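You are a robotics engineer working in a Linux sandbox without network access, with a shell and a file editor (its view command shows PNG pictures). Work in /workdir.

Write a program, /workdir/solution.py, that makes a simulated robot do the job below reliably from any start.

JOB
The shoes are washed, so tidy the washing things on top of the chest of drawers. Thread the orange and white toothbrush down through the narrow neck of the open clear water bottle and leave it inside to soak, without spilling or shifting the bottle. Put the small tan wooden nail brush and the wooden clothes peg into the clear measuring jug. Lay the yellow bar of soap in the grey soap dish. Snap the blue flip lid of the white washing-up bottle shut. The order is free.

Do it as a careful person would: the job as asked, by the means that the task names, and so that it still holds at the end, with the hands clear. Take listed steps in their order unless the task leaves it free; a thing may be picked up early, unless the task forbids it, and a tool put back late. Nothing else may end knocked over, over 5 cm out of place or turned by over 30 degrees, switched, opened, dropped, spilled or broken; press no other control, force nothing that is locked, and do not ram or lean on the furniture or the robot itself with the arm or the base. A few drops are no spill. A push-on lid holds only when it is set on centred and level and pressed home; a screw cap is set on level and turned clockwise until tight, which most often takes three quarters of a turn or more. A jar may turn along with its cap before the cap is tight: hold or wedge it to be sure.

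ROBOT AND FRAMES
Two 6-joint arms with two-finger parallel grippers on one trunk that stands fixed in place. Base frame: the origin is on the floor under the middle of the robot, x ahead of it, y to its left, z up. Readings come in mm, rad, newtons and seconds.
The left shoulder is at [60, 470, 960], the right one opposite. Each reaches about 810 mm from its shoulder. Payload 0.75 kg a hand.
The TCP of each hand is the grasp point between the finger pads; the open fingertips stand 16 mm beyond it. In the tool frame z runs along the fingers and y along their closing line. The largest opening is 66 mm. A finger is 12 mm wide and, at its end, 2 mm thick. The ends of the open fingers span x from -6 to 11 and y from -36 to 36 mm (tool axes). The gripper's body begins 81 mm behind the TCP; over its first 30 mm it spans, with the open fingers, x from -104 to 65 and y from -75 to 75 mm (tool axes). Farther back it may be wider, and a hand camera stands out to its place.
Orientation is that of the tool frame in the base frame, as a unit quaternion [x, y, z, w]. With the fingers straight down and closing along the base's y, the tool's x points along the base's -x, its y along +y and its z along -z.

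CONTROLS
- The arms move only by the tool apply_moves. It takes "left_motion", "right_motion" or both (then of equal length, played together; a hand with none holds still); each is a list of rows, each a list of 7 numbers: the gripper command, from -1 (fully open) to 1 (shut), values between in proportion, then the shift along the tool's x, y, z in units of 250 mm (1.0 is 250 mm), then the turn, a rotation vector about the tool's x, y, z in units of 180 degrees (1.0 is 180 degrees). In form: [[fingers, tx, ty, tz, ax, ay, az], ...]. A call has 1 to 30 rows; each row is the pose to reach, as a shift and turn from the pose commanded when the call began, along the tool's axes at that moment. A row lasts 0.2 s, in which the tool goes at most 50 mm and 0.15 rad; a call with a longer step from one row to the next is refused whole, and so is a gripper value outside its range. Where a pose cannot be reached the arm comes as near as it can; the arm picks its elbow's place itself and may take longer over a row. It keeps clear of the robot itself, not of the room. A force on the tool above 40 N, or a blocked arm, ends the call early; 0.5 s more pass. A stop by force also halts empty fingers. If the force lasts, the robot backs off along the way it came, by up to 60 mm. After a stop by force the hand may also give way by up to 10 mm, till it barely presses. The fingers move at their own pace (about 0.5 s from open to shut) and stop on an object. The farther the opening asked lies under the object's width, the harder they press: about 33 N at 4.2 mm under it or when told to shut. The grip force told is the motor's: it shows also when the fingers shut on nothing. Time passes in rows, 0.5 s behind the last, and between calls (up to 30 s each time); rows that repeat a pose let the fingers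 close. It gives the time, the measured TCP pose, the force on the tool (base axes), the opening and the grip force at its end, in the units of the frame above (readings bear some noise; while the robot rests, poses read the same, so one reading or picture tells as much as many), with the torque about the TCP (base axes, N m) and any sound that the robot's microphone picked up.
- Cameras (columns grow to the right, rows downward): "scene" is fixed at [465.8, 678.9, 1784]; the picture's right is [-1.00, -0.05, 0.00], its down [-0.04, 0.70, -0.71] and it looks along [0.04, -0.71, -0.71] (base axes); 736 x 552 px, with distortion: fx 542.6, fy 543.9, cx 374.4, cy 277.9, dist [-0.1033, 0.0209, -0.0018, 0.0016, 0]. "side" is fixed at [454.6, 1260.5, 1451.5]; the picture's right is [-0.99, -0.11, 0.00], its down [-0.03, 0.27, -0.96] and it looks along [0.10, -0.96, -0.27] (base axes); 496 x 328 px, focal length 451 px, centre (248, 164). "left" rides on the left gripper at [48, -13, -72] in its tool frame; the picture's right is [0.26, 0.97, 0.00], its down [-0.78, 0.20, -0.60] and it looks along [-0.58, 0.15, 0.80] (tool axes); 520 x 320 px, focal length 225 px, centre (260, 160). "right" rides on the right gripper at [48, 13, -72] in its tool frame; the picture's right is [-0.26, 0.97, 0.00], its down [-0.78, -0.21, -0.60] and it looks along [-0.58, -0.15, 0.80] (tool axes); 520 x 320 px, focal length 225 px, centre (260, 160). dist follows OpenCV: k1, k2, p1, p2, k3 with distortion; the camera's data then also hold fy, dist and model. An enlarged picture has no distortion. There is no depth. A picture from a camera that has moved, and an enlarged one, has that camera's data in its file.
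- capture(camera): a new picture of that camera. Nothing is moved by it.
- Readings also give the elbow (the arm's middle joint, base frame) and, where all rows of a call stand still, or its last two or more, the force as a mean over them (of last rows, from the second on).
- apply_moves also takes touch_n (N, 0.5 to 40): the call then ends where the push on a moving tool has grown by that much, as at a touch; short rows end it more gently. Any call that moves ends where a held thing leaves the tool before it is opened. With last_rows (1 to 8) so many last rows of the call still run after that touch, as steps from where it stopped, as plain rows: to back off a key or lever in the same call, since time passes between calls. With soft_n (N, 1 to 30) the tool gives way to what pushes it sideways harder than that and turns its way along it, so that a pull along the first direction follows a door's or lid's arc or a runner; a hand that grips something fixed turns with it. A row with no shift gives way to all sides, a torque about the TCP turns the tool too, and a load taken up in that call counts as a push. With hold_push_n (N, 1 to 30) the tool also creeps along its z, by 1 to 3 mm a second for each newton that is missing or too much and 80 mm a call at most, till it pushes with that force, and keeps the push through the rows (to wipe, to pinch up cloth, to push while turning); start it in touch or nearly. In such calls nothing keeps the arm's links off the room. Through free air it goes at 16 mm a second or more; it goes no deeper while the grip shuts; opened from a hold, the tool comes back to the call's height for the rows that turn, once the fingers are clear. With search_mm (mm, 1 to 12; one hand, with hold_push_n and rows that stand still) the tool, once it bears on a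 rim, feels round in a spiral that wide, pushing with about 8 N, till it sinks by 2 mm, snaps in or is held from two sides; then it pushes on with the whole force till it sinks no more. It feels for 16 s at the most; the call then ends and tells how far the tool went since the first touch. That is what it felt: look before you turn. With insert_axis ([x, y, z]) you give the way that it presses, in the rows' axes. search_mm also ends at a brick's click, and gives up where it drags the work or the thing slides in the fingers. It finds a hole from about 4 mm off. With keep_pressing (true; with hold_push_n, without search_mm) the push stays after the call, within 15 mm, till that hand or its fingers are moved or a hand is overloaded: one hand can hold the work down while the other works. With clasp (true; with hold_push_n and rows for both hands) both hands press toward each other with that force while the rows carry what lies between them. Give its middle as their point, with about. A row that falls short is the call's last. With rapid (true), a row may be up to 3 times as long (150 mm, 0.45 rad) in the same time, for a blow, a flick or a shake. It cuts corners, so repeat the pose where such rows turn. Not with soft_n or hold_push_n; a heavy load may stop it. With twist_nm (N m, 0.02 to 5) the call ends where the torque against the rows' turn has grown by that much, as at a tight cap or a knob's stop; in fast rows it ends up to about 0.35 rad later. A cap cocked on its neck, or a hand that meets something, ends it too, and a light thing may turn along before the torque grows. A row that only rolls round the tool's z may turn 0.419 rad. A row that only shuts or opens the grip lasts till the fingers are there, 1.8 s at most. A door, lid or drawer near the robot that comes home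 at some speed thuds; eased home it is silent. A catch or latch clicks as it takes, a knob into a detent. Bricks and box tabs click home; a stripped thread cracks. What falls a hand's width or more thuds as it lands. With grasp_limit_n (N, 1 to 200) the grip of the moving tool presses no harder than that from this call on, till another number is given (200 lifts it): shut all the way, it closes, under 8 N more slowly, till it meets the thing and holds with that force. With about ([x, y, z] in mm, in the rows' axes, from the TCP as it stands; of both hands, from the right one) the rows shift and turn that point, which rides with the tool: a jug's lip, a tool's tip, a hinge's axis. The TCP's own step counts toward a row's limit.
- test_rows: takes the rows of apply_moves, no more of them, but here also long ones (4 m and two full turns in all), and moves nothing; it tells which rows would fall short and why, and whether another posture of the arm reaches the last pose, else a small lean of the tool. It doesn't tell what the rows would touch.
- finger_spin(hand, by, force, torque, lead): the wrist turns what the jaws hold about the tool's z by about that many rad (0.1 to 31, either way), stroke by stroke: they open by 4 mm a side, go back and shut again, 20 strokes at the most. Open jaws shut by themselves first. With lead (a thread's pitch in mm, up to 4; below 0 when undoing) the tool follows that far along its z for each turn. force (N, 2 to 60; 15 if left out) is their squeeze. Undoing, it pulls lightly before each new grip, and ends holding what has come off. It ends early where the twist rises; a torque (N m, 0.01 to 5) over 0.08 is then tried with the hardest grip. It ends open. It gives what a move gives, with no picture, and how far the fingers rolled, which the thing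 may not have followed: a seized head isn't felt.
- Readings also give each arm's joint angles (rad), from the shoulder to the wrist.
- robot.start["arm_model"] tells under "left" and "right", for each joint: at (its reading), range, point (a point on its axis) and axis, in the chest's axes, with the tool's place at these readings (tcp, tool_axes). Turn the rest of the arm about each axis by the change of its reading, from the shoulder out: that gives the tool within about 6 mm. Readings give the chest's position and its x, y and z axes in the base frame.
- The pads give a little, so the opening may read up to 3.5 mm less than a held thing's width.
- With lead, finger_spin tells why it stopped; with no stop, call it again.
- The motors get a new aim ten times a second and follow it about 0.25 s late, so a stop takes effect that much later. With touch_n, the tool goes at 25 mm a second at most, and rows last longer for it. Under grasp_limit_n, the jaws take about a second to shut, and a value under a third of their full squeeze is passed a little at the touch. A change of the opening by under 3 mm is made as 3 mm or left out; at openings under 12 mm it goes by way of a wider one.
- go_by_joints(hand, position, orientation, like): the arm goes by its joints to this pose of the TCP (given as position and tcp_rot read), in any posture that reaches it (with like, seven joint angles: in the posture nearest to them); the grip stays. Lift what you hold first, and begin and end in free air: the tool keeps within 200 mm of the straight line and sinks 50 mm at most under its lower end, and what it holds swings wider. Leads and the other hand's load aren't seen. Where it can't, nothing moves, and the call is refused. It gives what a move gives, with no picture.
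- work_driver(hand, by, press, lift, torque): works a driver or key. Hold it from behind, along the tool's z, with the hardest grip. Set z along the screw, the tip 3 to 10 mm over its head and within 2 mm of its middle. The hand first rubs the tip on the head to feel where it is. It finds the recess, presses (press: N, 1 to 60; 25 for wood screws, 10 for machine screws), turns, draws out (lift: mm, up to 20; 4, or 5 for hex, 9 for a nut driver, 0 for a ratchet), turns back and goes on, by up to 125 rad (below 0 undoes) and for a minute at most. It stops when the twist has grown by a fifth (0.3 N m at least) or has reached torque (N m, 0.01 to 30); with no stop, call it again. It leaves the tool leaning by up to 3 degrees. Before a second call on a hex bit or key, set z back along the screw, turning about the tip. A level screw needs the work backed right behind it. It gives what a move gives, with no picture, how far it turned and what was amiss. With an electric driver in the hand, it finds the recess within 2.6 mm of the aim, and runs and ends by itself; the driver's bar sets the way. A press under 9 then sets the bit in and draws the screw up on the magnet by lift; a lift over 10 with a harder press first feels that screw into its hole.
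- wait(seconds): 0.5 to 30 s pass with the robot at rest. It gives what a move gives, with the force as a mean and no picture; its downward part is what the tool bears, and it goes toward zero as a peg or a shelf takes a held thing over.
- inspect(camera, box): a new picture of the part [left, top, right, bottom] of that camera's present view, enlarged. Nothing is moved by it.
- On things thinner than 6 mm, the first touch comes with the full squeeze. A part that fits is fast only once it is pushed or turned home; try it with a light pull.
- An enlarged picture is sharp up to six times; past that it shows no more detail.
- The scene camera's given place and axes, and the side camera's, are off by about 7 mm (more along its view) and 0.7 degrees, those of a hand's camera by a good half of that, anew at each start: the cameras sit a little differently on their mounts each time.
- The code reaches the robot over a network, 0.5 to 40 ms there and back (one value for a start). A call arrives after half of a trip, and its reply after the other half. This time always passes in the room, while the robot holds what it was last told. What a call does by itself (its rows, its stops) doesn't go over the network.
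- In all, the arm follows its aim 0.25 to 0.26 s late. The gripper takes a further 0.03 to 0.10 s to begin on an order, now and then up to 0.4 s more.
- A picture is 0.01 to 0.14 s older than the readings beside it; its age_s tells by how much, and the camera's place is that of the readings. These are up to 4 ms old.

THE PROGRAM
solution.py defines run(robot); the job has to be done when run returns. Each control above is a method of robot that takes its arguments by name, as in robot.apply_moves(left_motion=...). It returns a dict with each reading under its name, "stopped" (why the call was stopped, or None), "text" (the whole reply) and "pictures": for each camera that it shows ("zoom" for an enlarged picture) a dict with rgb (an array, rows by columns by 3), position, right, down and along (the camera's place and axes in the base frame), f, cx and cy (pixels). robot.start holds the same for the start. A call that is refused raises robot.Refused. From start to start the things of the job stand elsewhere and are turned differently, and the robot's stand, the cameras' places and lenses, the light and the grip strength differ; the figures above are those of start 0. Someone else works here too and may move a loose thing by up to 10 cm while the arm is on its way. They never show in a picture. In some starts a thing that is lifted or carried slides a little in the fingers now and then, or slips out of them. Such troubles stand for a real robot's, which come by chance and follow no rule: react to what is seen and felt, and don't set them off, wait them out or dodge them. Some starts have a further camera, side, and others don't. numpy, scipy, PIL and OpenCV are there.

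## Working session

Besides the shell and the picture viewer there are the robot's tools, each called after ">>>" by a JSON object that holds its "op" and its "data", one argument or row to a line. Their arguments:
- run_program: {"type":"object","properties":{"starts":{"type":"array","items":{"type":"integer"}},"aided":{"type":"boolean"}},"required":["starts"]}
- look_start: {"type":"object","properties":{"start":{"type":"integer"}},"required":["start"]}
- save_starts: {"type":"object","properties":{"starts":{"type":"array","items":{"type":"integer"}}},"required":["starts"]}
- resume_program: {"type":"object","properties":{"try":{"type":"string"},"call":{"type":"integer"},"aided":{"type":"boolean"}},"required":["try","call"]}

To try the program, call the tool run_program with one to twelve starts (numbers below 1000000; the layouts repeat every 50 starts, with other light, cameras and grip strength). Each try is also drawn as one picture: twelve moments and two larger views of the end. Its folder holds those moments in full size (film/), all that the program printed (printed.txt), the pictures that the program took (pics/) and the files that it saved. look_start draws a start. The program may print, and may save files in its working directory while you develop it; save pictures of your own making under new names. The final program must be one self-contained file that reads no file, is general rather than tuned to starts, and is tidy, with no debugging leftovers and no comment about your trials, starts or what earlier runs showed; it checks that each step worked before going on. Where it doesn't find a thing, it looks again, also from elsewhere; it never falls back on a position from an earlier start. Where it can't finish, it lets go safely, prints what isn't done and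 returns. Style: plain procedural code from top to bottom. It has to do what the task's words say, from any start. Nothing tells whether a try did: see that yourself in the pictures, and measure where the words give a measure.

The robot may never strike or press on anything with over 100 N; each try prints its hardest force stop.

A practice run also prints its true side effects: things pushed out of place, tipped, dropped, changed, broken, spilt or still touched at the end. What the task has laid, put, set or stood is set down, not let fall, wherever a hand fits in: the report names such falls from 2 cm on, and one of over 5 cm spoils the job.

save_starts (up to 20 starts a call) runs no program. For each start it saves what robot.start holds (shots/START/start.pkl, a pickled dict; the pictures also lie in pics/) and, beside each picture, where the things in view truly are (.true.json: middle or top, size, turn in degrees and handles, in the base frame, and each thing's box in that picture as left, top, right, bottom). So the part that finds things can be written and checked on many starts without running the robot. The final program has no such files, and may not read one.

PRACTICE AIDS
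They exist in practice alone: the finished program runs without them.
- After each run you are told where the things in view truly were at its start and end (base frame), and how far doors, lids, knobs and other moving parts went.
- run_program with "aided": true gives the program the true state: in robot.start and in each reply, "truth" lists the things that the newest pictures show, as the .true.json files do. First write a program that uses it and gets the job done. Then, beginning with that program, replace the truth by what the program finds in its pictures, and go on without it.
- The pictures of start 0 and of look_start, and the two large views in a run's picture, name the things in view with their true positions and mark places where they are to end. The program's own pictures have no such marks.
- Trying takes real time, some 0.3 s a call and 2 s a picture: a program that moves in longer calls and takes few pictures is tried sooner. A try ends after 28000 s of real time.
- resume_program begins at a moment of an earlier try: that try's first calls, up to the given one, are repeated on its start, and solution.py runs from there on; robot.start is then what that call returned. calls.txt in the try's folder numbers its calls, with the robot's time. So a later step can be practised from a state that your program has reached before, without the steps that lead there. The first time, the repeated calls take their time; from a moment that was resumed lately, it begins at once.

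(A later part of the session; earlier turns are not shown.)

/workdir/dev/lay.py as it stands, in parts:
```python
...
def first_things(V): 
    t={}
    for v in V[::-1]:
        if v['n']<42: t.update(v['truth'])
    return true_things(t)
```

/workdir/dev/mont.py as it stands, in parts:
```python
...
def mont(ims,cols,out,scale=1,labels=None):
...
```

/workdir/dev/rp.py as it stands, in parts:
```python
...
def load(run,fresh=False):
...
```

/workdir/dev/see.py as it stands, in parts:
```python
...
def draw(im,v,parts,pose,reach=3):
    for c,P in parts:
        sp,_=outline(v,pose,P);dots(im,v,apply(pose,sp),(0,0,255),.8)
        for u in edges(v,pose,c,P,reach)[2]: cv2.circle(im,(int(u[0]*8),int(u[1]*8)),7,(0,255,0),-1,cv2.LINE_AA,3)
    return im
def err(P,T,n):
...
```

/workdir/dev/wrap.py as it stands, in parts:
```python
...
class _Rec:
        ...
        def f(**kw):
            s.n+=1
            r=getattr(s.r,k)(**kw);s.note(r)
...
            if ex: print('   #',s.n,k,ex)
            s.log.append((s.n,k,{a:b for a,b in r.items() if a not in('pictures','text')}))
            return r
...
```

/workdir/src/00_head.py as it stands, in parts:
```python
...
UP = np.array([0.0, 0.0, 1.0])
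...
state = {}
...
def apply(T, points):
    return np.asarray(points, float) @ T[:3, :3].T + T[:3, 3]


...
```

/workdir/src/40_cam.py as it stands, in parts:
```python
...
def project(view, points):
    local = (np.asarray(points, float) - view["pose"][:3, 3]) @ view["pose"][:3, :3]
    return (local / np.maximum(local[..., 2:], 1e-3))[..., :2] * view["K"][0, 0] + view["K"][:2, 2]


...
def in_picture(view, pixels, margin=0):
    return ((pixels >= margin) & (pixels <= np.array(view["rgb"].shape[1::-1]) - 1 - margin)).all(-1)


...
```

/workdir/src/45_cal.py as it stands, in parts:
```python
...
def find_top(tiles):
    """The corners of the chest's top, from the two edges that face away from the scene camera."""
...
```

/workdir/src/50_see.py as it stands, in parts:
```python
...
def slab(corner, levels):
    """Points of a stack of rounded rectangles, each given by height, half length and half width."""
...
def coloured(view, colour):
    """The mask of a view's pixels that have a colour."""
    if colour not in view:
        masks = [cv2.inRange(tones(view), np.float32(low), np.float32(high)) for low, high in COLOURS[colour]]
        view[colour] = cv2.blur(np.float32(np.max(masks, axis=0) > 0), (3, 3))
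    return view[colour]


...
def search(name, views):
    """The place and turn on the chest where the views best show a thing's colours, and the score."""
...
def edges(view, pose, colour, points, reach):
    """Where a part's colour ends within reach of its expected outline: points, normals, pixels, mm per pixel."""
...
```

```bash
cd /workdir && cat src/50_see.py src/60_plan.py src/90_run.py
```

```text
# ---------------------------------------------------------------- finding things

# Ranges of brightness, redness and yellowness against the wood, as lowest and highest values.
COLOURS = {
    "yellow": [((-0.2, -0.24, 0.24), (2, -0.05, 0.75)), ((0.3, -0.42, 0.07), (2, -0.18, 0.75))],
    "gold": [((-0.3, -0.22, 0.5), (2, 0.12, 4))],
    "tan": [((-0.4, -0.07, 0.08), (2, 0.14, 0.5)), ((0.3, -0.3, 0.06), (2, 0, 0.22))],
    "orange": [((-0.4, 0.14, 0.12), (2, 0.75, 1.2))],
    "white": [((0.3, -0.33, -0.26), (2, -0.12, -0.03))],
    "grey": [((-0.45, -0.33, -0.26), (0.6, -0.19, -0.15))],
    "blue": [((-2, -3, -3), (0.6, -0.38, -0.4))],
    "hazy": [((-0.25, -0.235, -0.13), (0.42, -0.06, 0))],
    "pale": [((-0.3, -1.5, -0.2), (2, -0.07, 0.02)), ((-1, -2, 0), (0.6, -0.3, 1))],
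    "black": [((-5, -0.42, -0.3), (-0.4, -0.13, 0.1))],
}


def slab(corner, levels):
    """Points of a stack of rounded rectangles, each given by height, half length and half width."""
    rings = []
    for z, length, width in levels:
        radius = min(corner, width)
        arc = circle(radius, z) @ turn(2, 0.098)
        rings.append(arc + np.sign(arc) * [length - radius, width - radius, 0])
    return np.vstack(rings)


def drum(*levels):
    """Points of a round solid, from heights and radii."""
    return np.vstack([circle(radius, z) for z, radius in levels])


def rod(*stations):
    """Points of a rod along x, from x, height of the axis, half width and half height at its stations."""
    return np.vstack([np.roll(circle(1, 0, 16), 1, 1) * [0, width, height] + [x, 0, z] for x, z, width, height in stations])


def flip_lid(degrees):
    """Points of the washing-up bottle's lid when it is open by an angle."""
    return (drum((205, 20), (213, 20), (215, 18)) - HINGE) @ turn(1, np.radians(degrees)) + HINGE


HINGE = np.array([-20.0, 0.0, 207.0])
MOUTH = np.array([0.0, 0.0, 213.0])
# The convex, coloured parts of each thing in its own frame.
PARTS = {
    "soap": [("yellow", slab(20, [(0, 34, 19), (3, 40, 25), (9, 43.5, 28.5), (21, 43.5, 28.5), (27, 40, 25), (30, 34, 19)]))],
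    "nail brush": [("tan", slab(12, [(14, 44, 14.5), (18, 47.5, 18), (30, 47.5, 18), (34, 44, 14.5)]))],
    "peg": [("tan", slab(1, [(0, 36, 6), (10, 36, 6)]))],
    "toothbrush": [("orange", rod((-71, 4.6, 7.2, 4.4), (-40, 4.6, 7.5, 4.6), (0, 4.1, 5.4, 3.7))),
                   ("white", rod((0, 4.1, 5.2, 3.6), (54, 3, 3.4, 2.4))),
                   ("white", np.vstack([rod((64, 2.6, 5.8, 2.4), (89, 2.4, 6, 2.4), (95, 2.4, 2, 1.5)),
                                        grid((66, 92), (-4, 4), [16.5])]))],
    "dish": [("grey", slab(28, [(0, 54, 36), (24, 62.5, 45)]))],
    "jug": [("hazy", drum((0, 48), (4, 50))), ("pale", drum((0, 49), (145, 60)))],
    "water bottle": [("gold", drum((197.2, 15.4), (201.4, 15.4))), ("pale", drum((0, 27), (8, 32))),
                     ("pale", drum((8, 32), (140, 32)))],
    "washing-up bottle": [("blue", drum((191, 20.5), (205, 20.5))), ("blue", flip_lid(150)),
                          ("pale", slab(20, [(0, 20, 37), (8, 23, 40), (165, 23, 40)]))],
    "cap": [("gold", drum((0, 16), (13, 15.5)))],
}


def coloured(view, colour):
    """The mask of a view's pixels that have a colour."""
    if colour not in view:
        masks = [cv2.inRange(tones(view), np.float32(low), np.float32(high)) for low, high in COLOURS[colour]]
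        view[colour] = cv2.blur(np.float32(np.max(masks, axis=0) > 0), (3, 3))
    return view[colour]


def colour_map(views, colour, height):
    """For each place at a height over the chest, in steps of 3 mm, the share of views that show the colour."""
    total = 0
    for view in views:
        stack = np.dstack([coloured(view, colour), 1 - coloured(view, "black")])
        total = total + from_above(view, stack, shifted(view["pose"], -height * UP), state["top"][0], TOP_SIZE, 3)
    return total[..., 0] / np.maximum(total[..., 1], 0.6 + 0.15 * sum(view["camera"] in HANDS for view in views))


def stencil(points):
    """Weights that reward colour within a part's footprint and, unless the part is tall, punish it just outside."""
    inside = np.zeros((81, 81), np.float32)
    cv2.fillConvexPoly(inside, cv2.convexHull(np.int32(16 * (points[:, 1::-1] / 3 + 40))), 1, shift=4)
    band = cv2.dilate(inside, np.ones((9, 9))) - cv2.dilate(inside, np.ones((3, 3)))
    return inside / inside.sum() - band / band.sum() * (np.ptp(points[:, 2]) < 50)


def search(name, views):
    """The place and turn on the chest where the views best show a thing's colours, and the score."""
    yaws = np.radians(np.arange(0, 360, 5) if name in GRIPS or name == "dish" else [0])
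    scores = 1
    for colour, points in PARTS[name]:
        seen = colour_map(views, colour, points[:, 2].mean())
        match = [cv2.filter2D(seen, -1, stencil(points @ turn(2, -yaw)), borderType=cv2.BORDER_CONSTANT) for yaw in yaws]
        scores = scores * np.maximum(match, 0.01) ** (1 / len(PARTS[name]))
    yaw, row, column = np.unravel_index(scores.argmax(), scores.shape)
    return frame([*(state["top"][0] + [3 * row, 3 * column]), TOP], turn(2, yaws[yaw])), scores.max()


def with_handle(jug, views):
    """The jug's pose turned to where its handle veils the wood."""
    poses = frame(jug[:3, 3], turn(2, np.radians(np.arange(0, 360, 5))))
    handle = spread(poses, grid([96], [-6, 0, 6], range(40, 131, 10)))
    score = sum((sample(coloured(view, "hazy") - 3 * np.float32(bare_wood(view)), project(view, handle))).mean(1)
                for view in views)
    return poses[score.argmax()]


def sample(image, pixels):
    pixels = np.float32(np.clip(pixels, -9, 9999))
    return cv2.remap(image, pixels[..., 0], pixels[..., 1], cv2.INTER_LINEAR)


def outline(view, pose, points, count=48):
    """Evenly spread points of a part that lie on its outline in a view, with the outward normals there."""
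    pixels = project(view, apply(pose, points))
    hull = cv2.convexHull(np.float32(pixels), returnPoints=False)[:, 0]
    hull = np.r_[hull, hull[0]]
    sides = np.diff(pixels[hull], axis=0) + 1e-9
    along = np.r_[0, np.cumsum(np.linalg.norm(sides, axis=1))]
    marks = (np.arange(count) + 0.5) * along[-1] / count
    spots = np.stack([np.interp(marks, along, column) for column in points[hull].T], 1)
    return spots, unit(sides[np.searchsorted(along, marks) - 1, ::-1] * [1, -1])


def edges(view, pose, colour, points, reach):
    """Where a part's colour ends within reach of its expected outline: points, normals, pixels, mm per pixel."""
    spots, normals = outline(view, pose, points)
    scale = max((apply(pose, points.mean(0)) - view["pose"][:3, 3]) @ view["pose"][:3, 2], 30) / view["K"][0, 0]
    steps = np.linspace(-1, 1, 25) * max(reach / scale, 3.5)
    expected = project(view, apply(pose, spots))
    probes = expected[:, None] + steps[:, None] * normals[:, None]
    inside = sample(coloured(view, colour), probes)
    ending = np.cumsum(inside - 0.5, axis=1).argmax(1)
    change = (np.gradient(sample(np.float32(view["rgb"]), probes), axis=1) ** 2).sum(2) + 1e-6
    change *= np.abs(steps - steps[ending, None]) < max(2.5, steps[14])
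    found = expected + normals * (change @ steps / change.sum(1))[:, None]
    good = (ending > 1) & (ending < 22) & in_picture(view, probes).all(1)
    good &= sample(coloured(view, "black"), (found + 3 * normals)[None])[0] < 0.5
    return spots[good], normals[good], found[good], scale


def outline_misses(pose, pairs):
    """How far, in mm, the found edges lie from the outlines of the thing in a pose."""
    return np.concatenate([((project(view, apply(pose, spots)) - found) * normals).sum(1) * scale / (0.6 + 0.5 * scale)
                           for view, spots, normals, found, scale in pairs])


def fit(parts, views, pose, freedom=(20, 20, 0, 0, 0, 0.3), reaches=(9, 5, 3)):
    """Fit a pose to the outlines in the views; gives it and how many whole outlines bear it out.

    The freedom tells how far the pose may shift and turn, in its own axes.
    """
    start, change = pose, np.zeros(6)
    for reach in reaches:
        pairs = [(view, *edges(view, pose, colour, points, reach)) for view in views for colour, points in parts]
        for _ in range(5):
            trials = (change + np.vstack([np.eye(6) * 1e-4, np.zeros(6)])) * freedom
            *slopes, misses = [outline_misses(start @ frame(trial[:3], rotation(trial[3:])), pairs) for trial in trials]
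            J = (np.array(slopes) - misses).T * 1e4
            weights = 1 / (1 + (misses * 4 / reach) ** 2)
            change -= np.linalg.solve(J.T * weights @ J + np.eye(6), J.T * weights @ misses + change)
        pose = start @ frame((change * freedom)[:3], rotation((change * freedom)[3:]))
    return pose, (np.abs(misses) < 1.5).sum() / (48 * len(parts))


# ---------------------------------------------------------------- choosing grips

# Per thing: width, height of the grip, least height of the fingertips, places of the grip along it.
GRIPS = {
    "soap": (57, 15, 5, (0,)),
    "nail brush": (36, 24, 13, (-32, 32)),
    "peg": (12, 5, 0, (-26, 26)),
    "toothbrush": (14, 5, 0, (-76, -62)),
}


def jaw_gap(name):
    return min(GRIPS[name][0] + 18, 66)


def body_points(name):
    _, length, width, _, height = SOLIDS[name][0]
    return box_points((-length, -width, 0), (length, width, height), 20)


def holds(name):
    """Tool frames, in the frame of a lying thing, that grip it across; and how awkward each is."""
    width, height, tips, places = GRIPS[name]
    along, pitch, tilt, flip = grid(places, range(-50, 51, 10), (-14, -7, 0, 7, 14), (0, np.pi)).T
    R = turn(0, np.radians(tilt)) @ turn(1, np.pi - np.radians(pitch)) @ turn(2, flip)
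    corner = 5 * np.abs(R[:, 2, 0]) + (width / 2 + 1) * np.abs(R[:, 2, 1])
    depth = np.minimum((height - tips - corner) / -R[:, 2, 2], 12)
    pinch = np.c_[np.full_like(depth, 2.5), 0 * depth, 16 - depth]
    frames = frame(np.c_[along, 0 * along, np.full_like(along, height)], R) @ frame(-pinch)
    possible = spread(frames, HAND_BODY)[..., 2].min(1) > 9
    return frames[possible], ((tilt / 3.5) ** 2 + (pitch / 25) ** 2 + np.abs(np.abs(along) + places[0]) / 4)[possible]


def reach_cost(hand, poses):
    """How close to its limits the arm comes at each pose; infinite beyond them."""
    q = inverse(hand, poses)
    strain = 20 * np.maximum(0.2 - slack(q), 0) + 12 * np.maximum(0.6 - q[..., 4], 0)
    return np.where(slack(q) > 0.02, strain, np.inf)


def room_cost(hand, poses, skip, fingers):
    """How close to other things the arm comes at each pose; infinite where it would touch."""
    room = clearance(hand, inverse(hand, poses), skip, fingers)
    return np.where(room > 4, (np.maximum(30 - room, 0) / 6) ** 2, np.inf)


def column_cost(hand, poses, heights, skip, fingers):
    """The cost of coming straight down to each pose through the given heights."""
    columns = np.array([shifted(poses, height * UP) for height in heights])
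    cost = reach_cost(hand, columns).max(0)
    cost[np.abs(np.diff(inverse(hand, columns), axis=0)).max((0, 2)) > 1.2] = np.inf
    reached = np.isfinite(cost)
    if reached.any():
        cost[reached] += np.max([room_cost(hand, level[reached], skip, fingers) for level in columns], axis=0)
    return cost


def lying_cost(hand, name, poses):
    return column_cost(hand, poses, (0, 45), (name, "top"), finger_points(jaw_gap(name)))


def in_dish(hand, name, hold):
    """The best tool pose for laying a held thing in the dish, and its cost."""
    yaw, pitch, tilt = grid((0, np.pi), (-0.14, 0, 0.14), (-0.12, 0, 0.12)).T
    lift = 6 + 32 * np.abs(pitch) + 20 * np.abs(tilt)
    poses = state["things"]["dish"] @ frame(lift[:, None] * UP, turn(2, yaw) @ turn(1, pitch) @ turn(0, tilt)) @ hold
    cost = column_cost(hand, poses, (0, 40), (name, "dish", "top"), finger_points(66)) + 3 * (lift - 6)
    return poses[cost.argmin()], cost.min()


def bearing(hand, name):
    x, y, _ = state["things"][name][:3, 3] - shoulder(hand)
    return np.degrees(np.arctan2(y, x))


def in_jug(hand, name, hold):
    """The tool pose that takes a held thing deepest into the jug without a touch, and its cost."""
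    lean, roll, beyond = grid(range(0, 76, 5), (-25, 0, 25, 155, 180, 205), range(-30, 41, 7)).T
    poses = frame(np.c_[beyond, 0 * beyond, 0 * beyond], leaning(0, lean, roll))
    load = apply(np.linalg.inv(hold), body_points(name))
    fingers = np.vstack([load, finger_points(GRIPS[name][0] + 10)])
    points = spread(poses, np.vstack([fingers, HAND_BODY]))
    radius = np.hypot(points[..., 0], points[..., 1])
    lowest = np.interp(radius, (41, 51, 52, 78, 79, 107, 108), (5, 140, 152, 152, 144, 144, 15))
    poses[:, 2, 3] = (lowest - points[..., 2]).max(1)
    fall = poses[:, 2, 3] + points[:, :len(load), 2].min(1) + 1000 * (radius[:, :len(load)].max(1) > 51)
    best = np.arange(0, len(fall), 11) + fall.reshape(-1, 11).argmin(1)
    headings = turn(2, np.radians(bearing(hand, "jug") + np.arange(-60, 61, 15)))
    poses = (frame(state["things"]["jug"][:3, 3], headings)[:, None] @ poses[best]).reshape(-1, 4, 4)
    cost = np.tile((fall[best] / 10) ** 2, len(headings))
    tried = np.argsort(cost + reach_cost(hand, shifted(poses, 110 * UP)))[:30]
    cost = cost[tried] + column_cost(hand, poses[tried], (0, 55, 110), (name, "jug", "top"), fingers)
    return poses[tried[cost.argmin()]], cost.min()


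def in_bottle(hand, name, hold):
    """The best tool pose for letting go of the toothbrush in the bottle's neck, and its cost."""
    upright = frame(state["things"]["water bottle"][:3, 3], turn(2, np.radians(np.arange(0, 360, 6))) @ turn(1, np.pi / 2))
    poses = upright @ frame((0, 0, -5)) @ hold
    poses[:, 2, 3] = TOP + 230
    cost = column_cost(hand, poses, range(0, 181, 30), (name, "water bottle"), finger_points(30))
    return poses[cost.argmin()], cost.min()


def best_hold(name, ending):
    """The hand and hold that best serve both taking a thing and delivering it, and their cost."""
    frames, awkward = holds(name)
    options = [(cost, hand, index) for hand in HANDS
               for index, cost in enumerate(awkward + lying_cost(hand, name, state["things"][name] @ frames))]
    best = np.inf, None, None
    for cost, hand, index in sorted(options):
        if cost < best[0]:
            total = cost + ending(hand, name, frames[index])[1]
            best = min(best, (total, hand, frames[index]), key=lambda option: option[0])
    return best


# ---------------------------------------------------------------- the job

def begin(robot):
    state.clear()
    state.update(robot=robot, reading=robot.start, wall=735.0, things={"unknown": frame((600, -50, TOP))},
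                 errors={camera: 0 * sizes for camera, sizes in ERROR_SIZES.items()},
                 wood={}, grain={}, matches=[], command={}, grip=dict.fromkeys(HANDS, 66),
                 drag={hand: np.zeros((2, 6)) for hand in HANDS}, load=dict.fromkeys(HANDS, np.zeros((0, 3))))
    state["mounts"] = {camera: mount(camera, robot.start["pictures"][camera]) for camera in ERROR_SIZES}
    for hand in HANDS:
        anchor(hand)
```

```bash
cd /workdir && cat dev/wrap.py dev/rp.py dev/t5.py dev/t6.py dev/see.py dev/ed.py dev/mk.sh
```

```text
# ================= DEV ONLY =================
import sys as _sys, pickle as _pk, time as _tm, traceback as _tb
np.set_printoptions(precision=1,suppress=True,linewidth=200)
TRUTH={}
class _Rec:
    def __init__(s,r):
        s.r=r;s.start=r.start;s.Refused=r.Refused;s.n=0;s.log=[];s.note(r.start)
    def note(s,r):
        for t in r.get('truth',[]): TRUTH[t['name']]=t
    def __getattr__(s,k):
        def f(**kw):
            s.n+=1
            r=getattr(s.r,k)(**kw);s.note(r)
            ex={a:b for a,b in r.items() if not a.startswith(('left_','right_','chest','time','text','truth','pictures','stopped','taken')) and 'allow a turn' not in a and 'times;' not in a and a!='stops so far'}
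            if ex: print('   #',s.n,k,ex)
            s.log.append((s.n,k,{a:b for a,b in r.items() if a not in('pictures','text')}))
            return r
        return f
VIEWS=[]
_mv=make_view
def make_view(camera,picture):
    v=_mv(camera,picture)
    if picture is not state['robot'].start['pictures'][camera]:
        v['n']=state['robot'].n
        VIEWS.append(dict({k:x for k,x in v.items() if k!='rgb'},truth=dict(TRUTH),things={k:x.copy() for k,x in state['things'].items()},tool={h:tool_pose(h) for h in HANDS},errors=dict(state['errors']),
            held={k:x for k,x in state.get('held',{}).items()},wood=dict(state['wood']),
            reading={a:b for a,b in state['reading'].items() if a not in('pictures','text')},by=[f.name for f in _tb.extract_stack()[-7:-1]]))
    return v
def D(*a): print(f"[{state['robot'].n} {state['reading']['time_s']:.0f}s]",*a)
def TP(n):
    t=TRUTH[n];return frame([*t['centre'][:2],t['foot_top_z'][0]],turn(2,np.radians(t['yaw'])))
_run=run
def run(robot):
    rec=_Rec(robot);t0=_tm.time();out=_sys.stdout;_sys.stdout=open('log.txt','w',1)
    try: _run(rec)
    finally:
        _pk.dump(dict(views=VIEWS,log=rec.log,state={k:v for k,v in state.items() if k not in('robot','reading','grain','survey')}),open('dev.pkl','wb'))
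        _sys.stdout.close();_sys.stdout=out
        print(*open('log.txt').readlines()[-1:],'real %.0fs cpu %.0fs'%(_tm.time()-t0,_tm.process_time()))
"offline replay helpers: from rp import *"
import sys,glob,pickle,os,time
os.environ['OMP_NUM_THREADS']='1';os.environ['OPENBLAS_NUM_THREADS']='1'
sys.path.insert(0,'/workdir/dev');os.chdir('/workdir')
for _f in sorted(glob.glob('/workdir/src/*.py')): exec(compile(open(_f).read(),_f,'exec'))
from mont import mont
from stats import truth
np.set_printoptions(precision=1,suppress=True,linewidth=200,legacy='1.25')
class _R: pass
for _f in glob.glob("v/[ab].png"): os.remove(_f)
def last(k=1): return sorted(glob.glob('runs/*'))[-k]
def load(run,fresh=False):
    if not run.startswith('runs'): run=glob.glob('runs/*'+run)[-1] if not os.path.exists('runs/'+run) else 'runs/'+run
    d=pickle.load(open(run+'/dev.pkl','rb'));state.clear();state.update(d['state'])
    pics=[p for p in sorted(glob.glob(run+'/pics/*.png'),key=lambda p:int(os.path.basename(p).split('_')[0])) if not os.path.basename(p).startswith('000')]
    V=d['views']
    for v,p in zip(V,pics): v['rgb']=cv2.imread(p)[...,::-1].copy();v['file']=p
    r=_R();r.start=pickle.load(open('shots/0/start.pkl','rb'));state['robot']=r;state['reading']=V[-1]['reading'];state['log']=d['log']
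    state['grain']={}
    if fresh: state.update(errors={c:0*s for c,s in ERROR_SIZES.items()},matches=[],wood={})
    if len(state['errors']['left'])==12: state['errors']={c:0*s for c,s in ERROR_SIZES.items()}
    if not fresh and os.path.exists(run+'/fix.pkl'): state.update(pickle.load(open(run+'/fix.pkl','rb')))
    for v in V: placed(v)
    return V
def bgr(v): return v['rgb'][...,::-1].copy()
def dots(im,v,P,c=(0,255,0),r=1):
    for u in project(v,np.reshape(P,(-1,3))):
        if np.abs(u).max()<5000: cv2.circle(im,(int(u[0]*8),int(u[1]*8)),int(r*8),c,-1,cv2.LINE_AA,3)
    return im
def shot(i):
    "state from a saved start; gives the undistorted whole scene view"
    r=_R();r.start=pickle.load(open(f'shots/{i}/start.pkl','rb'));state.clear()
    state.update(robot=r,reading=r.start,errors={c:0*s for c,s in ERROR_SIZES.items()},wood={},grain={},matches=[],things={})
    state['mounts']={c:mount(c,r.start['pictures'][c]) for c in ERROR_SIZES}
    p=r.start['pictures']['scene'];v=make_view('scene',p)
    K=v['K'].copy();K[1,1]=p['fy'];v['rgb']=cv2.undistort(v['rgb'],K,np.array(p['dist']),None,v['K']);return v
def plane(v,o,a,b,ar,br,s,step=10,lab=20):
    "view rectified onto the plane o + a*u + b*w (w up), with a mm grid"
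    U,W=np.meshgrid(np.arange(ar[0],ar[1],1/s),np.arange(br[1],br[0],-1/s))
    px=project(v,o+U[...,None]*a+W[...,None]*b).astype(np.float32)
    im=cv2.remap(bgr(v),px[...,0],px[...,1],cv2.INTER_LINEAR)
    for u in range(-(-ar[0]//step)*step,ar[1],step):
        for w in range(-(-br[0]//step)*step,br[1],step):
            x,y=int((u-ar[0])*s),int((br[1]-w)*s);cv2.circle(im,(x,y),1,(0,255,0) if u and w else (0,0,255),-1)
            if u%lab==0: cv2.putText(im,str(u),(x-8,im.shape[0]-3),0,.35,(0,255,255))
            if w%lab==0: cv2.putText(im,str(w),(1,y+3),0,.35,(0,255,255))
    return im
def tp(v,n):
    t=v['truth'][n];return frame([*t['centre'][:2],t['foot_top_z'][0]],turn(2,np.radians(t['yaw'])))
def at(v):
    "set the state to the moment of a view"
    state['reading']=v['reading'];state['things']={k:x.copy() for k,x in v['things'].items()}
NAMES={'water bottle':'water bottle','jug':'measuring jug','dish':'soap dish','soap':'bar of soap','nail brush':'nail brush','peg':'clothes peg','toothbrush':'toothbrush','cap':'lid'}
def know():
    T=state['things'];T.pop('unknown',0)
    for a,b in NAMES.items():
        if b in TRUTH and a not in state.setdefault('gone',[]): T[a]=TP(b)
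    T['jug']=T['jug']@frame([-14,0,0]);pv=np.array(TRUTH['washing up bottle flip lid']['pivot']);T['washing-up bottle']=frame([pv[0]+20,pv[1],TOP]);state['wall']=pv[0]+120
def tr(n):
    t=TRUTH[NAMES[n]];return t['centre'],t['yaw'],t['tilt'],t['foot_top_z']
def pick(name,ending):
    know();c,h,G=best_hold(name,ending)
    if h is None: D(name,'no plan');return None,None
    park(other(h));state['grip'][h]=jaw_gap(name);P=state['things'][name]@G
    D(name,h,c,travel(h,shifted(P,45*UP)));calibrate(snap(h));know();P=state['things'][name]@G
    glide(h,shifted(P,25*UP));settle(h,shifted(P,25*UP));glide(h,P,8);settle(h,P);D('miss',tool_pose(h)[:3,3]-P[:3,3])
    set_grip(h,0);D('width',opening(h),state['reading'][h+'_grip_force']);zoom('scene',P[:3,3],60);snap(h)
    know();G=np.linalg.inv(state['things'][name])@tool_pose(h)
    state['load'][h]=apply(np.linalg.inv(G),body_points(name));del state['things'][name];state['gone'].append(name)
    glide(h,shifted(P,50*UP),20);snap(h);D('lift',opening(h),tr(name))
    return h,G
def run(robot):
    begin(robot)
    for h in HANDS: park(h)
    tiles=scene_tiles();learn_wood(tiles);map_grain(tiles)
    for h in HANDS: calibrate_arm(h)
    D(np.array([m['misfit'] for m in state['matches']]))
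    know();h='right';pv=state['things']['washing-up bottle'][:3,3]+[-20,0,207];hd=bearing(h,'washing-up bottle')
    def tip(x,z,lean): return frame(pv+[x,0,z],leaning(0,lean,90))@frame([-2.5,0,-16])
    state['grip'][h]=0;D(travel(h,tip(-65,-2,80)))
    for x,z,l in((-32,-2,80),(-30,15,75),(-20,28,68),(-5,33,60),(12,30,55),(24,20,50),(24,10,50),(24,3,50),(24,-4,50),(24,-11,50)):
        glide(h,tip(x,z,l),8);zoom('scene',pv,70);D(x,z,apply(tool_pose(h),[2.5,0,16])-pv,TRUTH['washing up bottle flip lid']['now'],TRUTH['washing up bottle flip lid']['pivot'],state['reading'][h+'_wrist_force'])
    glide(h,tip(20,50,50));zoom('scene',pv,70);D(TRUTH['washing up bottle flip lid']['now'])
    for name,ending,up in(('soap',in_dish,40),('nail brush',in_jug,110),('peg',in_jug,110)):
        h,G=pick(name,ending)
        if h is None: continue
        P,c=ending(h,name,G);D(travel(h,shifted(P,up*UP),30));glide(h,P,15);settle(h,P);zoom('scene',P[:3,3],120);D('before',tr(name))
        set_grip(h,min(66,GRIPS[name][0]+10));state['load'][h]=np.zeros((0,3));zoom('scene',P[:3,3],120);D('after',tr(name));glide(h,shifted(P,up*UP),25)
    name='toothbrush';h,G=pick(name,in_bottle)
    if h:
        P,c=in_bottle(h,name,G);M=state['things']['water bottle'][:3,3]+213*UP
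        P=shifted(P,P[:3,:3]@G[:3,:3].T@[0,0,-4]);L=95-G[0,3];top=shifted(P,(L-17)*UP)
        D(travel(h,shifted(top,15*UP),30))
        for z in(6,-2,-10,-25,-60,-110,17-L):
            glide(h,shifted(top,z*UP),6)
            if z>0: settle(h,shifted(top,z*UP),.7)
            zoom('scene',M,60 if z>-30 else 110);D(z,apply(tool_pose(h)@np.linalg.inv(G),[95,0,9])-M,tr(name),tr('water bottle'))
        set_grip(h,30);state['load'][h]=np.zeros((0,3));zoom('scene',M-80*UP,130);D(tr(name));glide(h,shifted(P,50*UP))
    for h in HANDS: park(h)
def run(robot):
    begin(robot)
    for h in HANDS: park(h)
    tiles=scene_tiles();learn_wood(tiles);map_grain(tiles)
    for h in HANDS: calibrate_arm(h)
    D(np.array([m['misfit'] for m in state['matches']]))
    zoom('scene',TP('water bottle')[:3,3]+200*UP,40)
from lay import *
def draw(im,v,parts,pose,reach=3):
    for c,P in parts:
        sp,_=outline(v,pose,P);dots(im,v,apply(pose,sp),(0,0,255),.8)
        for u in edges(v,pose,c,P,reach)[2]: cv2.circle(im,(int(u[0]*8),int(u[1]*8)),7,(0,255,0),-1,cv2.LINE_AA,3)
    return im
def err(P,T,n):
    a=np.degrees(np.arctan2(P[1,0],P[0,0])-np.arctan2(T[1,0],T[0,0]));m=360 if n in('toothbrush','jug') else 180
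    return '%3.0f%3.0f'%tuple((P-T)[:2,3])+(' %2.0f'%((a+m/2)%m-m/2) if n in GRIPS or n in('dish','jug') else '')
if __name__=='__main__':
  mode=sys.argv[1];print(list(PARTS))
  for run in sorted(sum([glob.glob('runs/'+a+'*') for a in sys.argv[2:]],[])):
    V=load(run);T=first_things(V);V=[v for v in V if v['n']<42 and ('scene_tiles' in v['by'] or 'calibrate_arm' in v['by'])]
    tiles=[v for v in V if v['camera']=='scene'];state['top']=find_top(tiles);W=tiles if mode=='s' else V;s=run[-3:];t=time.time()
    for n in PARTS:
        P,sc=search(n,W);P,su=fit(PARTS[n],W,P,(20,20,0,0,0,.3*(n in GRIPS or n=='dish')))
        if n=='jug': P=with_handle(P,W)
        s+='|'+err(P,T.get(n,P),n)+' %.2f%4.1f'%(sc,su)
    print(s,'jug yaw %.0f'%np.degrees(np.arctan2(T['jug'][1,0],T['jug'][0,0])),'%.0fs'%(time.time()-t),flush=True)
def sub(f,*pairs):
    import glob
    f=glob.glob('/workdir/src/'+f+'*')[0] if '/' not in f else f
    s=open(f).read()
    for a,b in pairs:
        assert a in s,(f,a)
        s=s.replace(a,b)
    open(f,'w').write(s)
def put(text):
    "replace top-level functions of the same name in src"
    import glob,re
    for d in re.split(r'\n\n\n(?=def )',text.strip('\n')):
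        name=d[:d.index('(')+1];hit=False
        for f in sorted(glob.glob('/workdir/src/*.py')):
            s=open(f).read()
            if '\n'+name in s:
                a=s.index('\n'+name)+1;b=s.find('\n\n\n',a);b=len(s.rstrip()) if b<0 else b
                open(f,'w').write(s[:a]+d+s[b:]);hit=True;last=(f,d)
        if not hit:
            f,p=last;s=open(f).read();open(f,'w').write(s.replace(p,p+'\n\n\n'+d));last=(f,d)
def drop(*names):
    import glob
    for name in names:
        for f in glob.glob('/workdir/src/*.py'):
            s=open(f).read()
            if '\ndef '+name+'(' in s:
                a=s.index('\ndef '+name+'(')+1;open(f,'w').write(s[:a]+s[s.index('\n\n\n',a)+3:])
#!/bin/bash
# mk.sh [extra files] : dev build
cd /workdir; cat src/*.py "$@" dev/wrap.py > solution.py; python3 -c "import ast;ast.parse(open('solution.py').read())"
```

```bash
cd /workdir && cat dev/lay.py dev/mont.py dev/stats.py dev/cal.py; ls runs; cat shots/0/pics/*scene*.true.json | head -c 5000
```

```text
from rp import *
NAMES={'water bottle':'water bottle','jug':'measuring jug','dish':'soap dish','soap':'bar of soap','nail brush':'nail brush','peg':'clothes peg','toothbrush':'toothbrush','cap':'lid'}
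def true_things(t):
    T={}
    for a,b in NAMES.items():
        if b in t: T[a]=frame([*t[b]['centre'][:2],t[b]['foot_top_z'][0]],turn(2,np.radians(t[b]['yaw'])))
    if 'jug' in T: T['jug']=T['jug']@frame([-14,0,0])
    if 'washing up bottle flip lid' in t: pv=np.array(t['washing up bottle flip lid']['pivot']);T['washing-up bottle']=frame([pv[0]+20,pv[1],TOP])
    return T
def setq(h,G):
    state['reading']=dict(state['reading']);state['reading'][h+'_position']=G[:3,3];state['reading'][h+'_tcp_rot']=Rotation.from_matrix(G[:3,:3]).as_quat()
def layout(i):
    shot(i);state['things']=true_things(truth(i));state['wall']=state['things']['washing-up bottle'][0,3]+100;state['load']=dict.fromkeys(HANDS,np.zeros((0,3)))
    c=state['things']['cap'][1,3] if 'cap' in state['things'] else state['things']['washing-up bottle'][1,3]+250
    state['top']=np.array([[state['wall']-415,c-348],[state['wall']-5,c+348]])
    for h in HANDS: setq(h,frame(shoulder(h)+turn(2,np.radians(SIDE[h]*40))@[230,0,60],leaning(SIDE[h]*40,0,0)))
if __name__=='__main__':
  for i in range(int(sys.argv[1]),int(sys.argv[2])):
    layout(i);t=time.time();s='%2d '%i
    for n,e in (('soap',in_dish),('nail brush',in_jug),('peg',in_jug),('toothbrush',in_bottle)):
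        if n not in state['things']: s+='| missing ';continue
        c,h,G=best_hold(n,e)
        if h is None: s+='| %s NONE            '%n[:3];continue
        s+='| %s %s %3.0f p%3.0f t%3.0f'%(n[:3],h[0],c,np.degrees(np.arcsin(G[0,2])),np.degrees(np.arcsin(G[2,1])))
        if e is in_jug: P=e(h,n,G)[0];s+=' f%3.0f'%(apply(P@np.linalg.inv(G),body_points(n))[:,2].min()-TOP-3)
    print(s,'%.0fs'%(time.time()-t),flush=True)
def start_of(run): return int(run.split('start')[1])
def first_things(V): 
    t={}
    for v in V[::-1]:
        if v['n']<42: t.update(v['truth'])
    return true_things(t)
import sys,cv2,numpy as np
def mont(ims,cols,out,scale=1,labels=None):
    ims=[cv2.imread(i) if isinstance(i,str) else i for i in ims]
    ims=[cv2.resize(i,None,fx=scale,fy=scale,interpolation=cv2.INTER_AREA if scale<1 else cv2.INTER_CUBIC) for i in ims]
    h=max(i.shape[0] for i in ims);w=max(i.shape[1] for i in ims)
    rows=(len(ims)+cols-1)//cols
    M=np.zeros((rows*h,cols*w,3),np.uint8)
    for k,i in enumerate(ims):
        if i.ndim==2: i=cv2.cvtColor(i,cv2.COLOR_GRAY2BGR)
        i=i.copy()
        if labels: cv2.putText(i,str(labels[k]),(3,14),0,0.5,(0,255,255),1)
        M[k//cols*h:k//cols*h+i.shape[0],k%cols*w:k%cols*w+i.shape[1]]=i
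    cv2.imwrite(out,M)
if __name__=='__main__':
    mont(sys.argv[4:],int(sys.argv[2]),sys.argv[1],float(sys.argv[3]),[s.split('/')[-1] for s in sys.argv[4:]])
import json,pickle,numpy as np,glob
def truth(i):
    T={}
    for f in glob.glob(f'shots/{i}/pics/*.true.json'):
        for t in json.load(open(f))['things']: T[t['name']]=t
    return T
if __name__=='__main__':
  for i in range(60):
    s=pickle.load(open(f'shots/{i}/start.pkl','rb'));T=truth(i)
    p=s['pictures']['scene']
    o=f"{i:2d} cam{p['position'].round().astype(int).tolist()} f{p['f']:.0f} {'S' if 'side' in s['pictures'] else '-'} z{T['toothbrush']['foot_top_z'][0]:.0f} "
    for n,a in [('toothbrush','tb'),('water bottle','wb'),('clothes peg','pg'),('measuring jug','jg'),('nail brush','nb'),('bar of soap','so'),('soap dish','di')]:
        t=T.get(n)
        o+=f"{a}({t['centre'][0]:.0f},{t['centre'][1]:.0f},{t['yaw']:.0f}) " if t else a+'? '
    t=T.get('washing up bottle flip lid')
    if t: o+=f"L{[int(x) for x in t['pivot']]} {np.degrees(np.arctan2(t['axis'][0],-t['axis'][1])):.0f} {t['now']:.0f}"
    print(o)
from rp import *
for run in sorted(sum([glob.glob('runs/'+a) for a in sys.argv[1:]],[])):
    V=load(run,True)
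    tiles=[v for v in V if 'scene_tiles' in v['by'] and v['n']<20];learn_wood(tiles);map_grain(tiles);s=run[5:]+' '
    for h in HANDS:
        W=[v for v in V if 'calibrate_arm' in v['by'] and v['camera']==h];learn_wood(W)
        for i,v in enumerate(W):
            n=len(state['matches']);calibrate(v,3 if i<2 else 2);s+=str(len(state['matches'])-n)
    x=np.concatenate([state["errors"][c]/z for c,z in ERROR_SIZES.items()]);r=least_squares(calibration_misses,x,method='lm');C=np.linalg.inv(r.jac.T@r.jac)
    sd=split_errors(np.sqrt(np.diag(C)))
    print(s,'misfit %.1f'%max(m['misfit'] for m in state['matches']),'prior %.0f'%(x@x),*[(state['errors'][h][11:14],sd[h][11:14]) for h in HANDS],flush=True)
    pickle.dump({k:state[k] for k in('errors','wood','matches','grain')},open(run+'/fix.pkl','wb'))
004_start0
005_start0
006_start0
006_start1
006_start10
006_start2
006_start3
006_start47
007_start3
008_start35
009_start11
009_start19
009_start4
010_start12
010_start14
010_start20
010_start22
010_start37
010_start47
010_start6
010_start7
{"time_s": 0.0, "things": [{"name": "toothbrush", "centre": [610.0, 69.0, 868.0], "size": [190.0, 15.0, 17.0], "yaw": 180.0, "tilt": 0, "foot_top_z": [860.0, 877.0], "handles": [[648.0, 69.0, 864.0]], "box": [274, 380, 367, 392]}, {"name": "water bottle", "centre": [573.0, -35.0, 966.0], "size": [64.0, 64.0, 213.0], "yaw": -170.0, "tilt": 0, "foot_top_z": [860.0, 1073.0], "box": [325, 271, 359, 357]}, {"name": "clothes peg", "centre": [531.0, 127.0, 865.0], "size": [72.0, 12.0, 10.0], "yaw": -125.0, "tilt": 0, "foot_top_z": [860.0, 870.0], "box": [343, 398, 372, 428]}, {"name": "measuring jug", "centre": [686.0, 234.0, 932.0], "size": [173.0, 120.0, 145.0], "yaw": -29.0, "tilt": 0, "foot_top_z": [860.0, 1005.0], "handles": [[756.0, 194.0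, 940.0]], "box": [218, 392, 303, 491]}, {"name": "nail brush", "centre": [463.0, -23.0, 877.0], "size": [95.0, 36.0, 34.0], "yaw": 36.0, "tilt": 0, "foot_top_z": [860.0, 894.0], "box": [374, 330, 417, 363]}, {"name": "washing up bottle flip lid", "centre": [650.0, -250.0, 1074.0], "handles": [[634.0, -250.0, 1087.0]], "moves": "turns", "axis": [0.0, -1.0, 0.0], "pivot": [670.0, -250.0, 1067.0], "now": 150.0, "shut_open": [0.0, 150.0], "box": [304, 195, 322, 212]}, {"name": "bar of soap", "centre": [420.0, -153.0, 875.0], "size": [87.0, 57.0, 30.0], "yaw": 3.0, "tilt": 0, "foot_top_z": [860.0, 890.0], "box": [397, 292, 435, 315]}, {"name": "soap dish", "centre": [569.0, -287.0, 872.0], "size": [125.0, 90.0, 24.0], "yaw": -25.0, "tilt": 0, "foot_top_z": [860.0, 884.0], "box": [327, 242, 382, 278]}]}
```

View /workdir/start0/pics/000_scene.png

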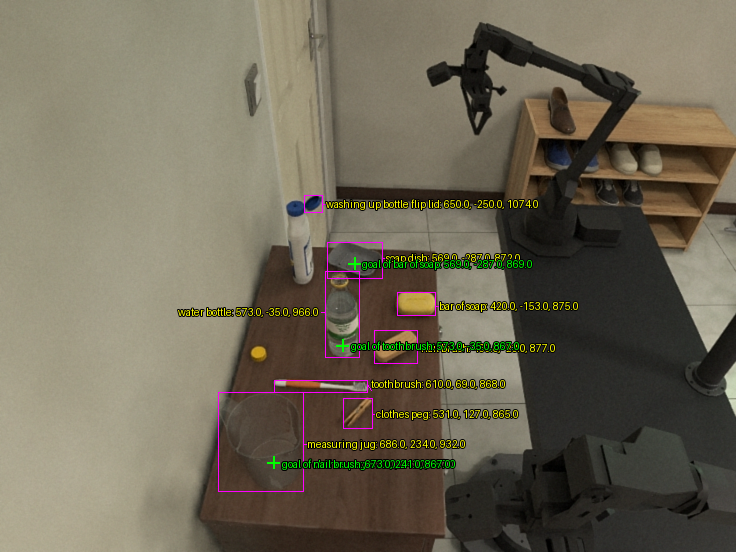

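```bash
cd /workdir && cat > /tmp/a.py <<'E'
import sys;sys.path.insert(0,'/workdir/dev')
from see import *
def crop(v,im,c,r,size=300):
    u=project(v,c);d=(c-v['pose'][:3,3])@v['pose'][:3,2];k=size/(2*r*v['K'][0,0]/d)
    return cv2.warpAffine(im,np.array([[k,0,size/2-k*u[0]],[0,k,size/2-k*u[1]]]),(size,size),flags=cv2.INTER_CUBIC)
V=load('010_start7');T=first_things(V);V=[v for v in V if v['n']<42 and ('scene_tiles' in v['by'] or 'calibrate_arm' in v['by'])]
state['top']=find_top([v for v in V if v['camera']=='scene'])
ims=[]
for n,r in(('soap',60),('dish',85)):
    P,sc=search(n,V);P,su=fit(PARTS[n],V,P);c=P[:3,3]+12*UP
    W=[v for v in V if in_picture(v,project(v,c),20) and len(edges(v,P,*PARTS[n][0],3)[0])>15][:5]
    print(n,err(P,T[n],n),len(W))
    ims+=[crop(v,draw(bgr(v),v,PARTS[n],P),c,r) for v in W]+[np.zeros((300,300,3),np.uint8)]*(5-len(W))
    ims+=[crop(v,bgr(v),c,r) for v in W]+[np.zeros((300,300,3),np.uint8)]*(5-len(W))
mont(ims,5,'v/a.png')
E
python3 /tmp/a.py
```

```text
soap  -5  1 -3 5
dish  -5  0 -0 5
```

View /workdir/v/a.png

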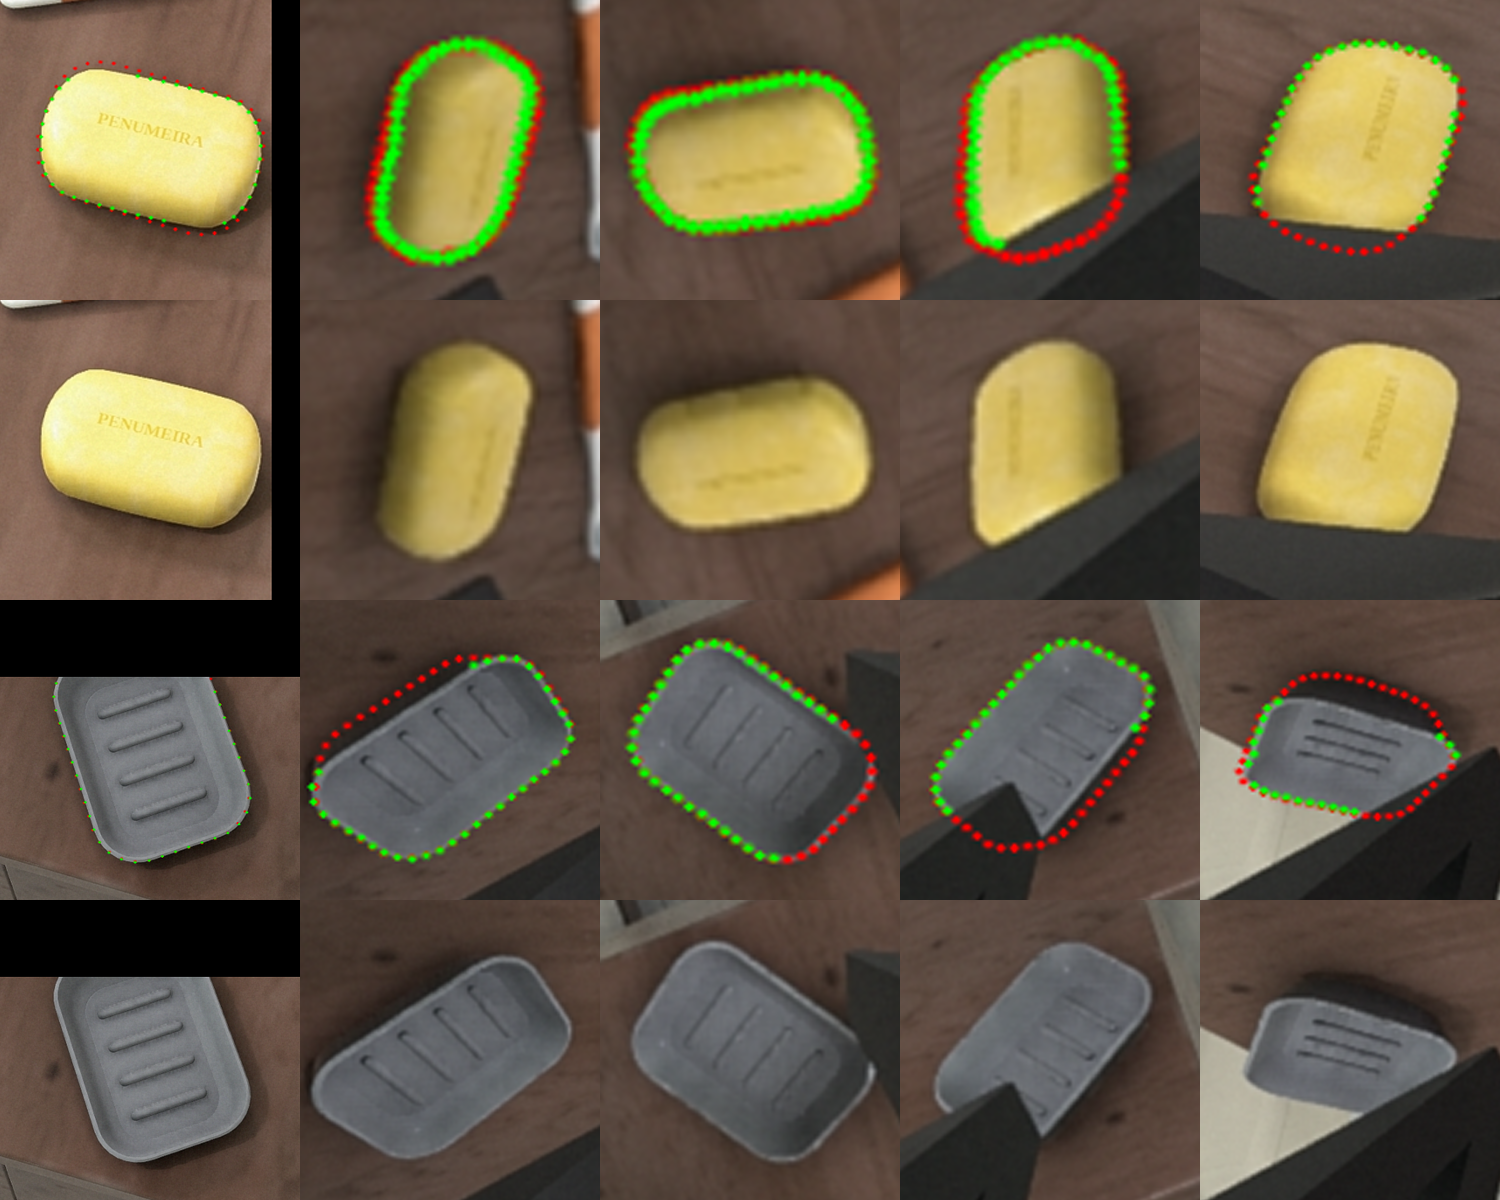

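```bash
cd /workdir && cat >> dev/see.py <<'E'
def crop(v,im,c,r,size=300):
    u=project(v,c);d=(c-v['pose'][:3,3])@v['pose'][:3,2];k=size/(2*r*v['K'][0,0]/d)
    return cv2.warpAffine(im,np.array([[k,0,size/2-k*u[0]],[0,k,size/2-k*u[1]]]),(size,size),flags=cv2.INTER_CUBIC)
def survey_views(run):
    V=load(run);T=first_things(V);V=[v for v in V if v['n']<42 and ('scene_tiles' in v['by'] or 'calibrate_arm' in v['by'])]
    state['top']=find_top([v for v in V if v['camera']=='scene']);return V,T
E
cat > /tmp/a.py <<'E'
import sys;sys.path.insert(0,'/workdir/dev')
from see import *
def soap(L,W,H,rx,ry,rz,c):
    a=np.radians([0,22,45,68,90]);lv=[(rz*(1-np.cos(t)),L-rx*(1-np.sin(t)),W-ry*(1-np.sin(t))) for t in a]
    return slab(c,lv+[(H-z,l,w) for z,l,w in lv])
def dish(L,W,H,c): return slab(c,[(H-1.5,L,W),(H,L,W)])
D=[]
for run in('010_start7','010_start12','010_start20','009_start19','010_start37'):
    V,T=survey_views(run)
    for v in V:
        for c in('yellow','grey','black'): coloured(v,c)
    D.append((V,T))
for n,f,x,col in(('soap',soap,[43.5,28.5,30,14,14,14,18],'yellow'),('dish',dish,[62.5,45,24,28],'grey')):
  x=np.array(x,float)
  for it in range(4):
    E=[];s=''
    for V,T in D:
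        parts=[(col,f(*x))];P,su=fit(parts,V,T[n]);s+='|'+err(P,T[n],n)+' %.1f'%su
        for v in V:
            sp,no,fo,sc=edges(v,P,col,parts[0][1],4)
            if len(sp)>5: E.append((v,P,no,fo,sc))
    def res(y):
        M=f(*y)
        return np.concatenate([((project(v,apply(P,M))@no.T).max(0)-(fo*no).sum(1))*sc/(.6+.5*sc) for v,P,no,fo,sc in E]+[(y-x)*.5])
    r=least_squares(res,x,loss='soft_l1',f_scale=.5,diff_step=1e-2);x=r.x;print(n,s,x,'%.2f'%np.median(np.abs(r.fun)))
E
python3 /tmp/a.py
```

```text
soap | -5  0 -0 9.0| -1 -2  1 5.5|  4  1  2 6.9| -0 -1 -0 9.0|  5 -4 -1 8.2 [43.2 27.8 30.9 12.6 22.5 11.1 21.4] 0.49
soap | -5  0 -0 9.8| -1 -3 -0 6.4|  4  2  1 7.4| -1 -0 -0 10.5|  5 -3 -1 9.0 [43.4 27.8 31.3 12.5 23.3 11.2 21.8] 0.43
soap | -5  0 -0 9.8| -1 -2 -0 6.4|  4  2  1 7.5| -1 -0 -0 10.3|  4 -3 -1 9.1 [43.4 27.8 31.4 12.4 23.7 11.3 21.9] 0.43
soap | -5  0 -0 9.8| -1 -2 -0 6.4|  4  2  1 7.4| -1 -0 -0 10.2|  4 -3 -1 9.0 [43.4 27.8 31.4 12.8 23.7 11.3 21.9] 0.43
dish | -5  0 -0 6.5| -0 -3 -0 8.0|  4  2 -0 6.8| -0  0  0 7.0|  3 -6 -0 6.9 [61.8 44.3 23.6 25.4] 0.35
dish | -5  0  0 6.6| -0 -3 -0 8.2|  4  2 -0 6.8| -0  0 -0 7.3|  3 -5 -0 7.1 [61.7 44.3 23.4 25.2] 0.33
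dish | -4  0  0 6.6| -0 -3 -0 8.2|  4  2 -0 6.8| -0  0 -0 7.3|  3 -5 -0 7.1 [61.7 44.3 23.4 25.2] 0.32
dish | -4  0  0 6.6| -0 -3  0 8.2|  4  2 -0 6.8| -0  0 -0 7.3|  3 -5 -0 7.1 [61.7 44.3 23.4 25.2] 0.32
```

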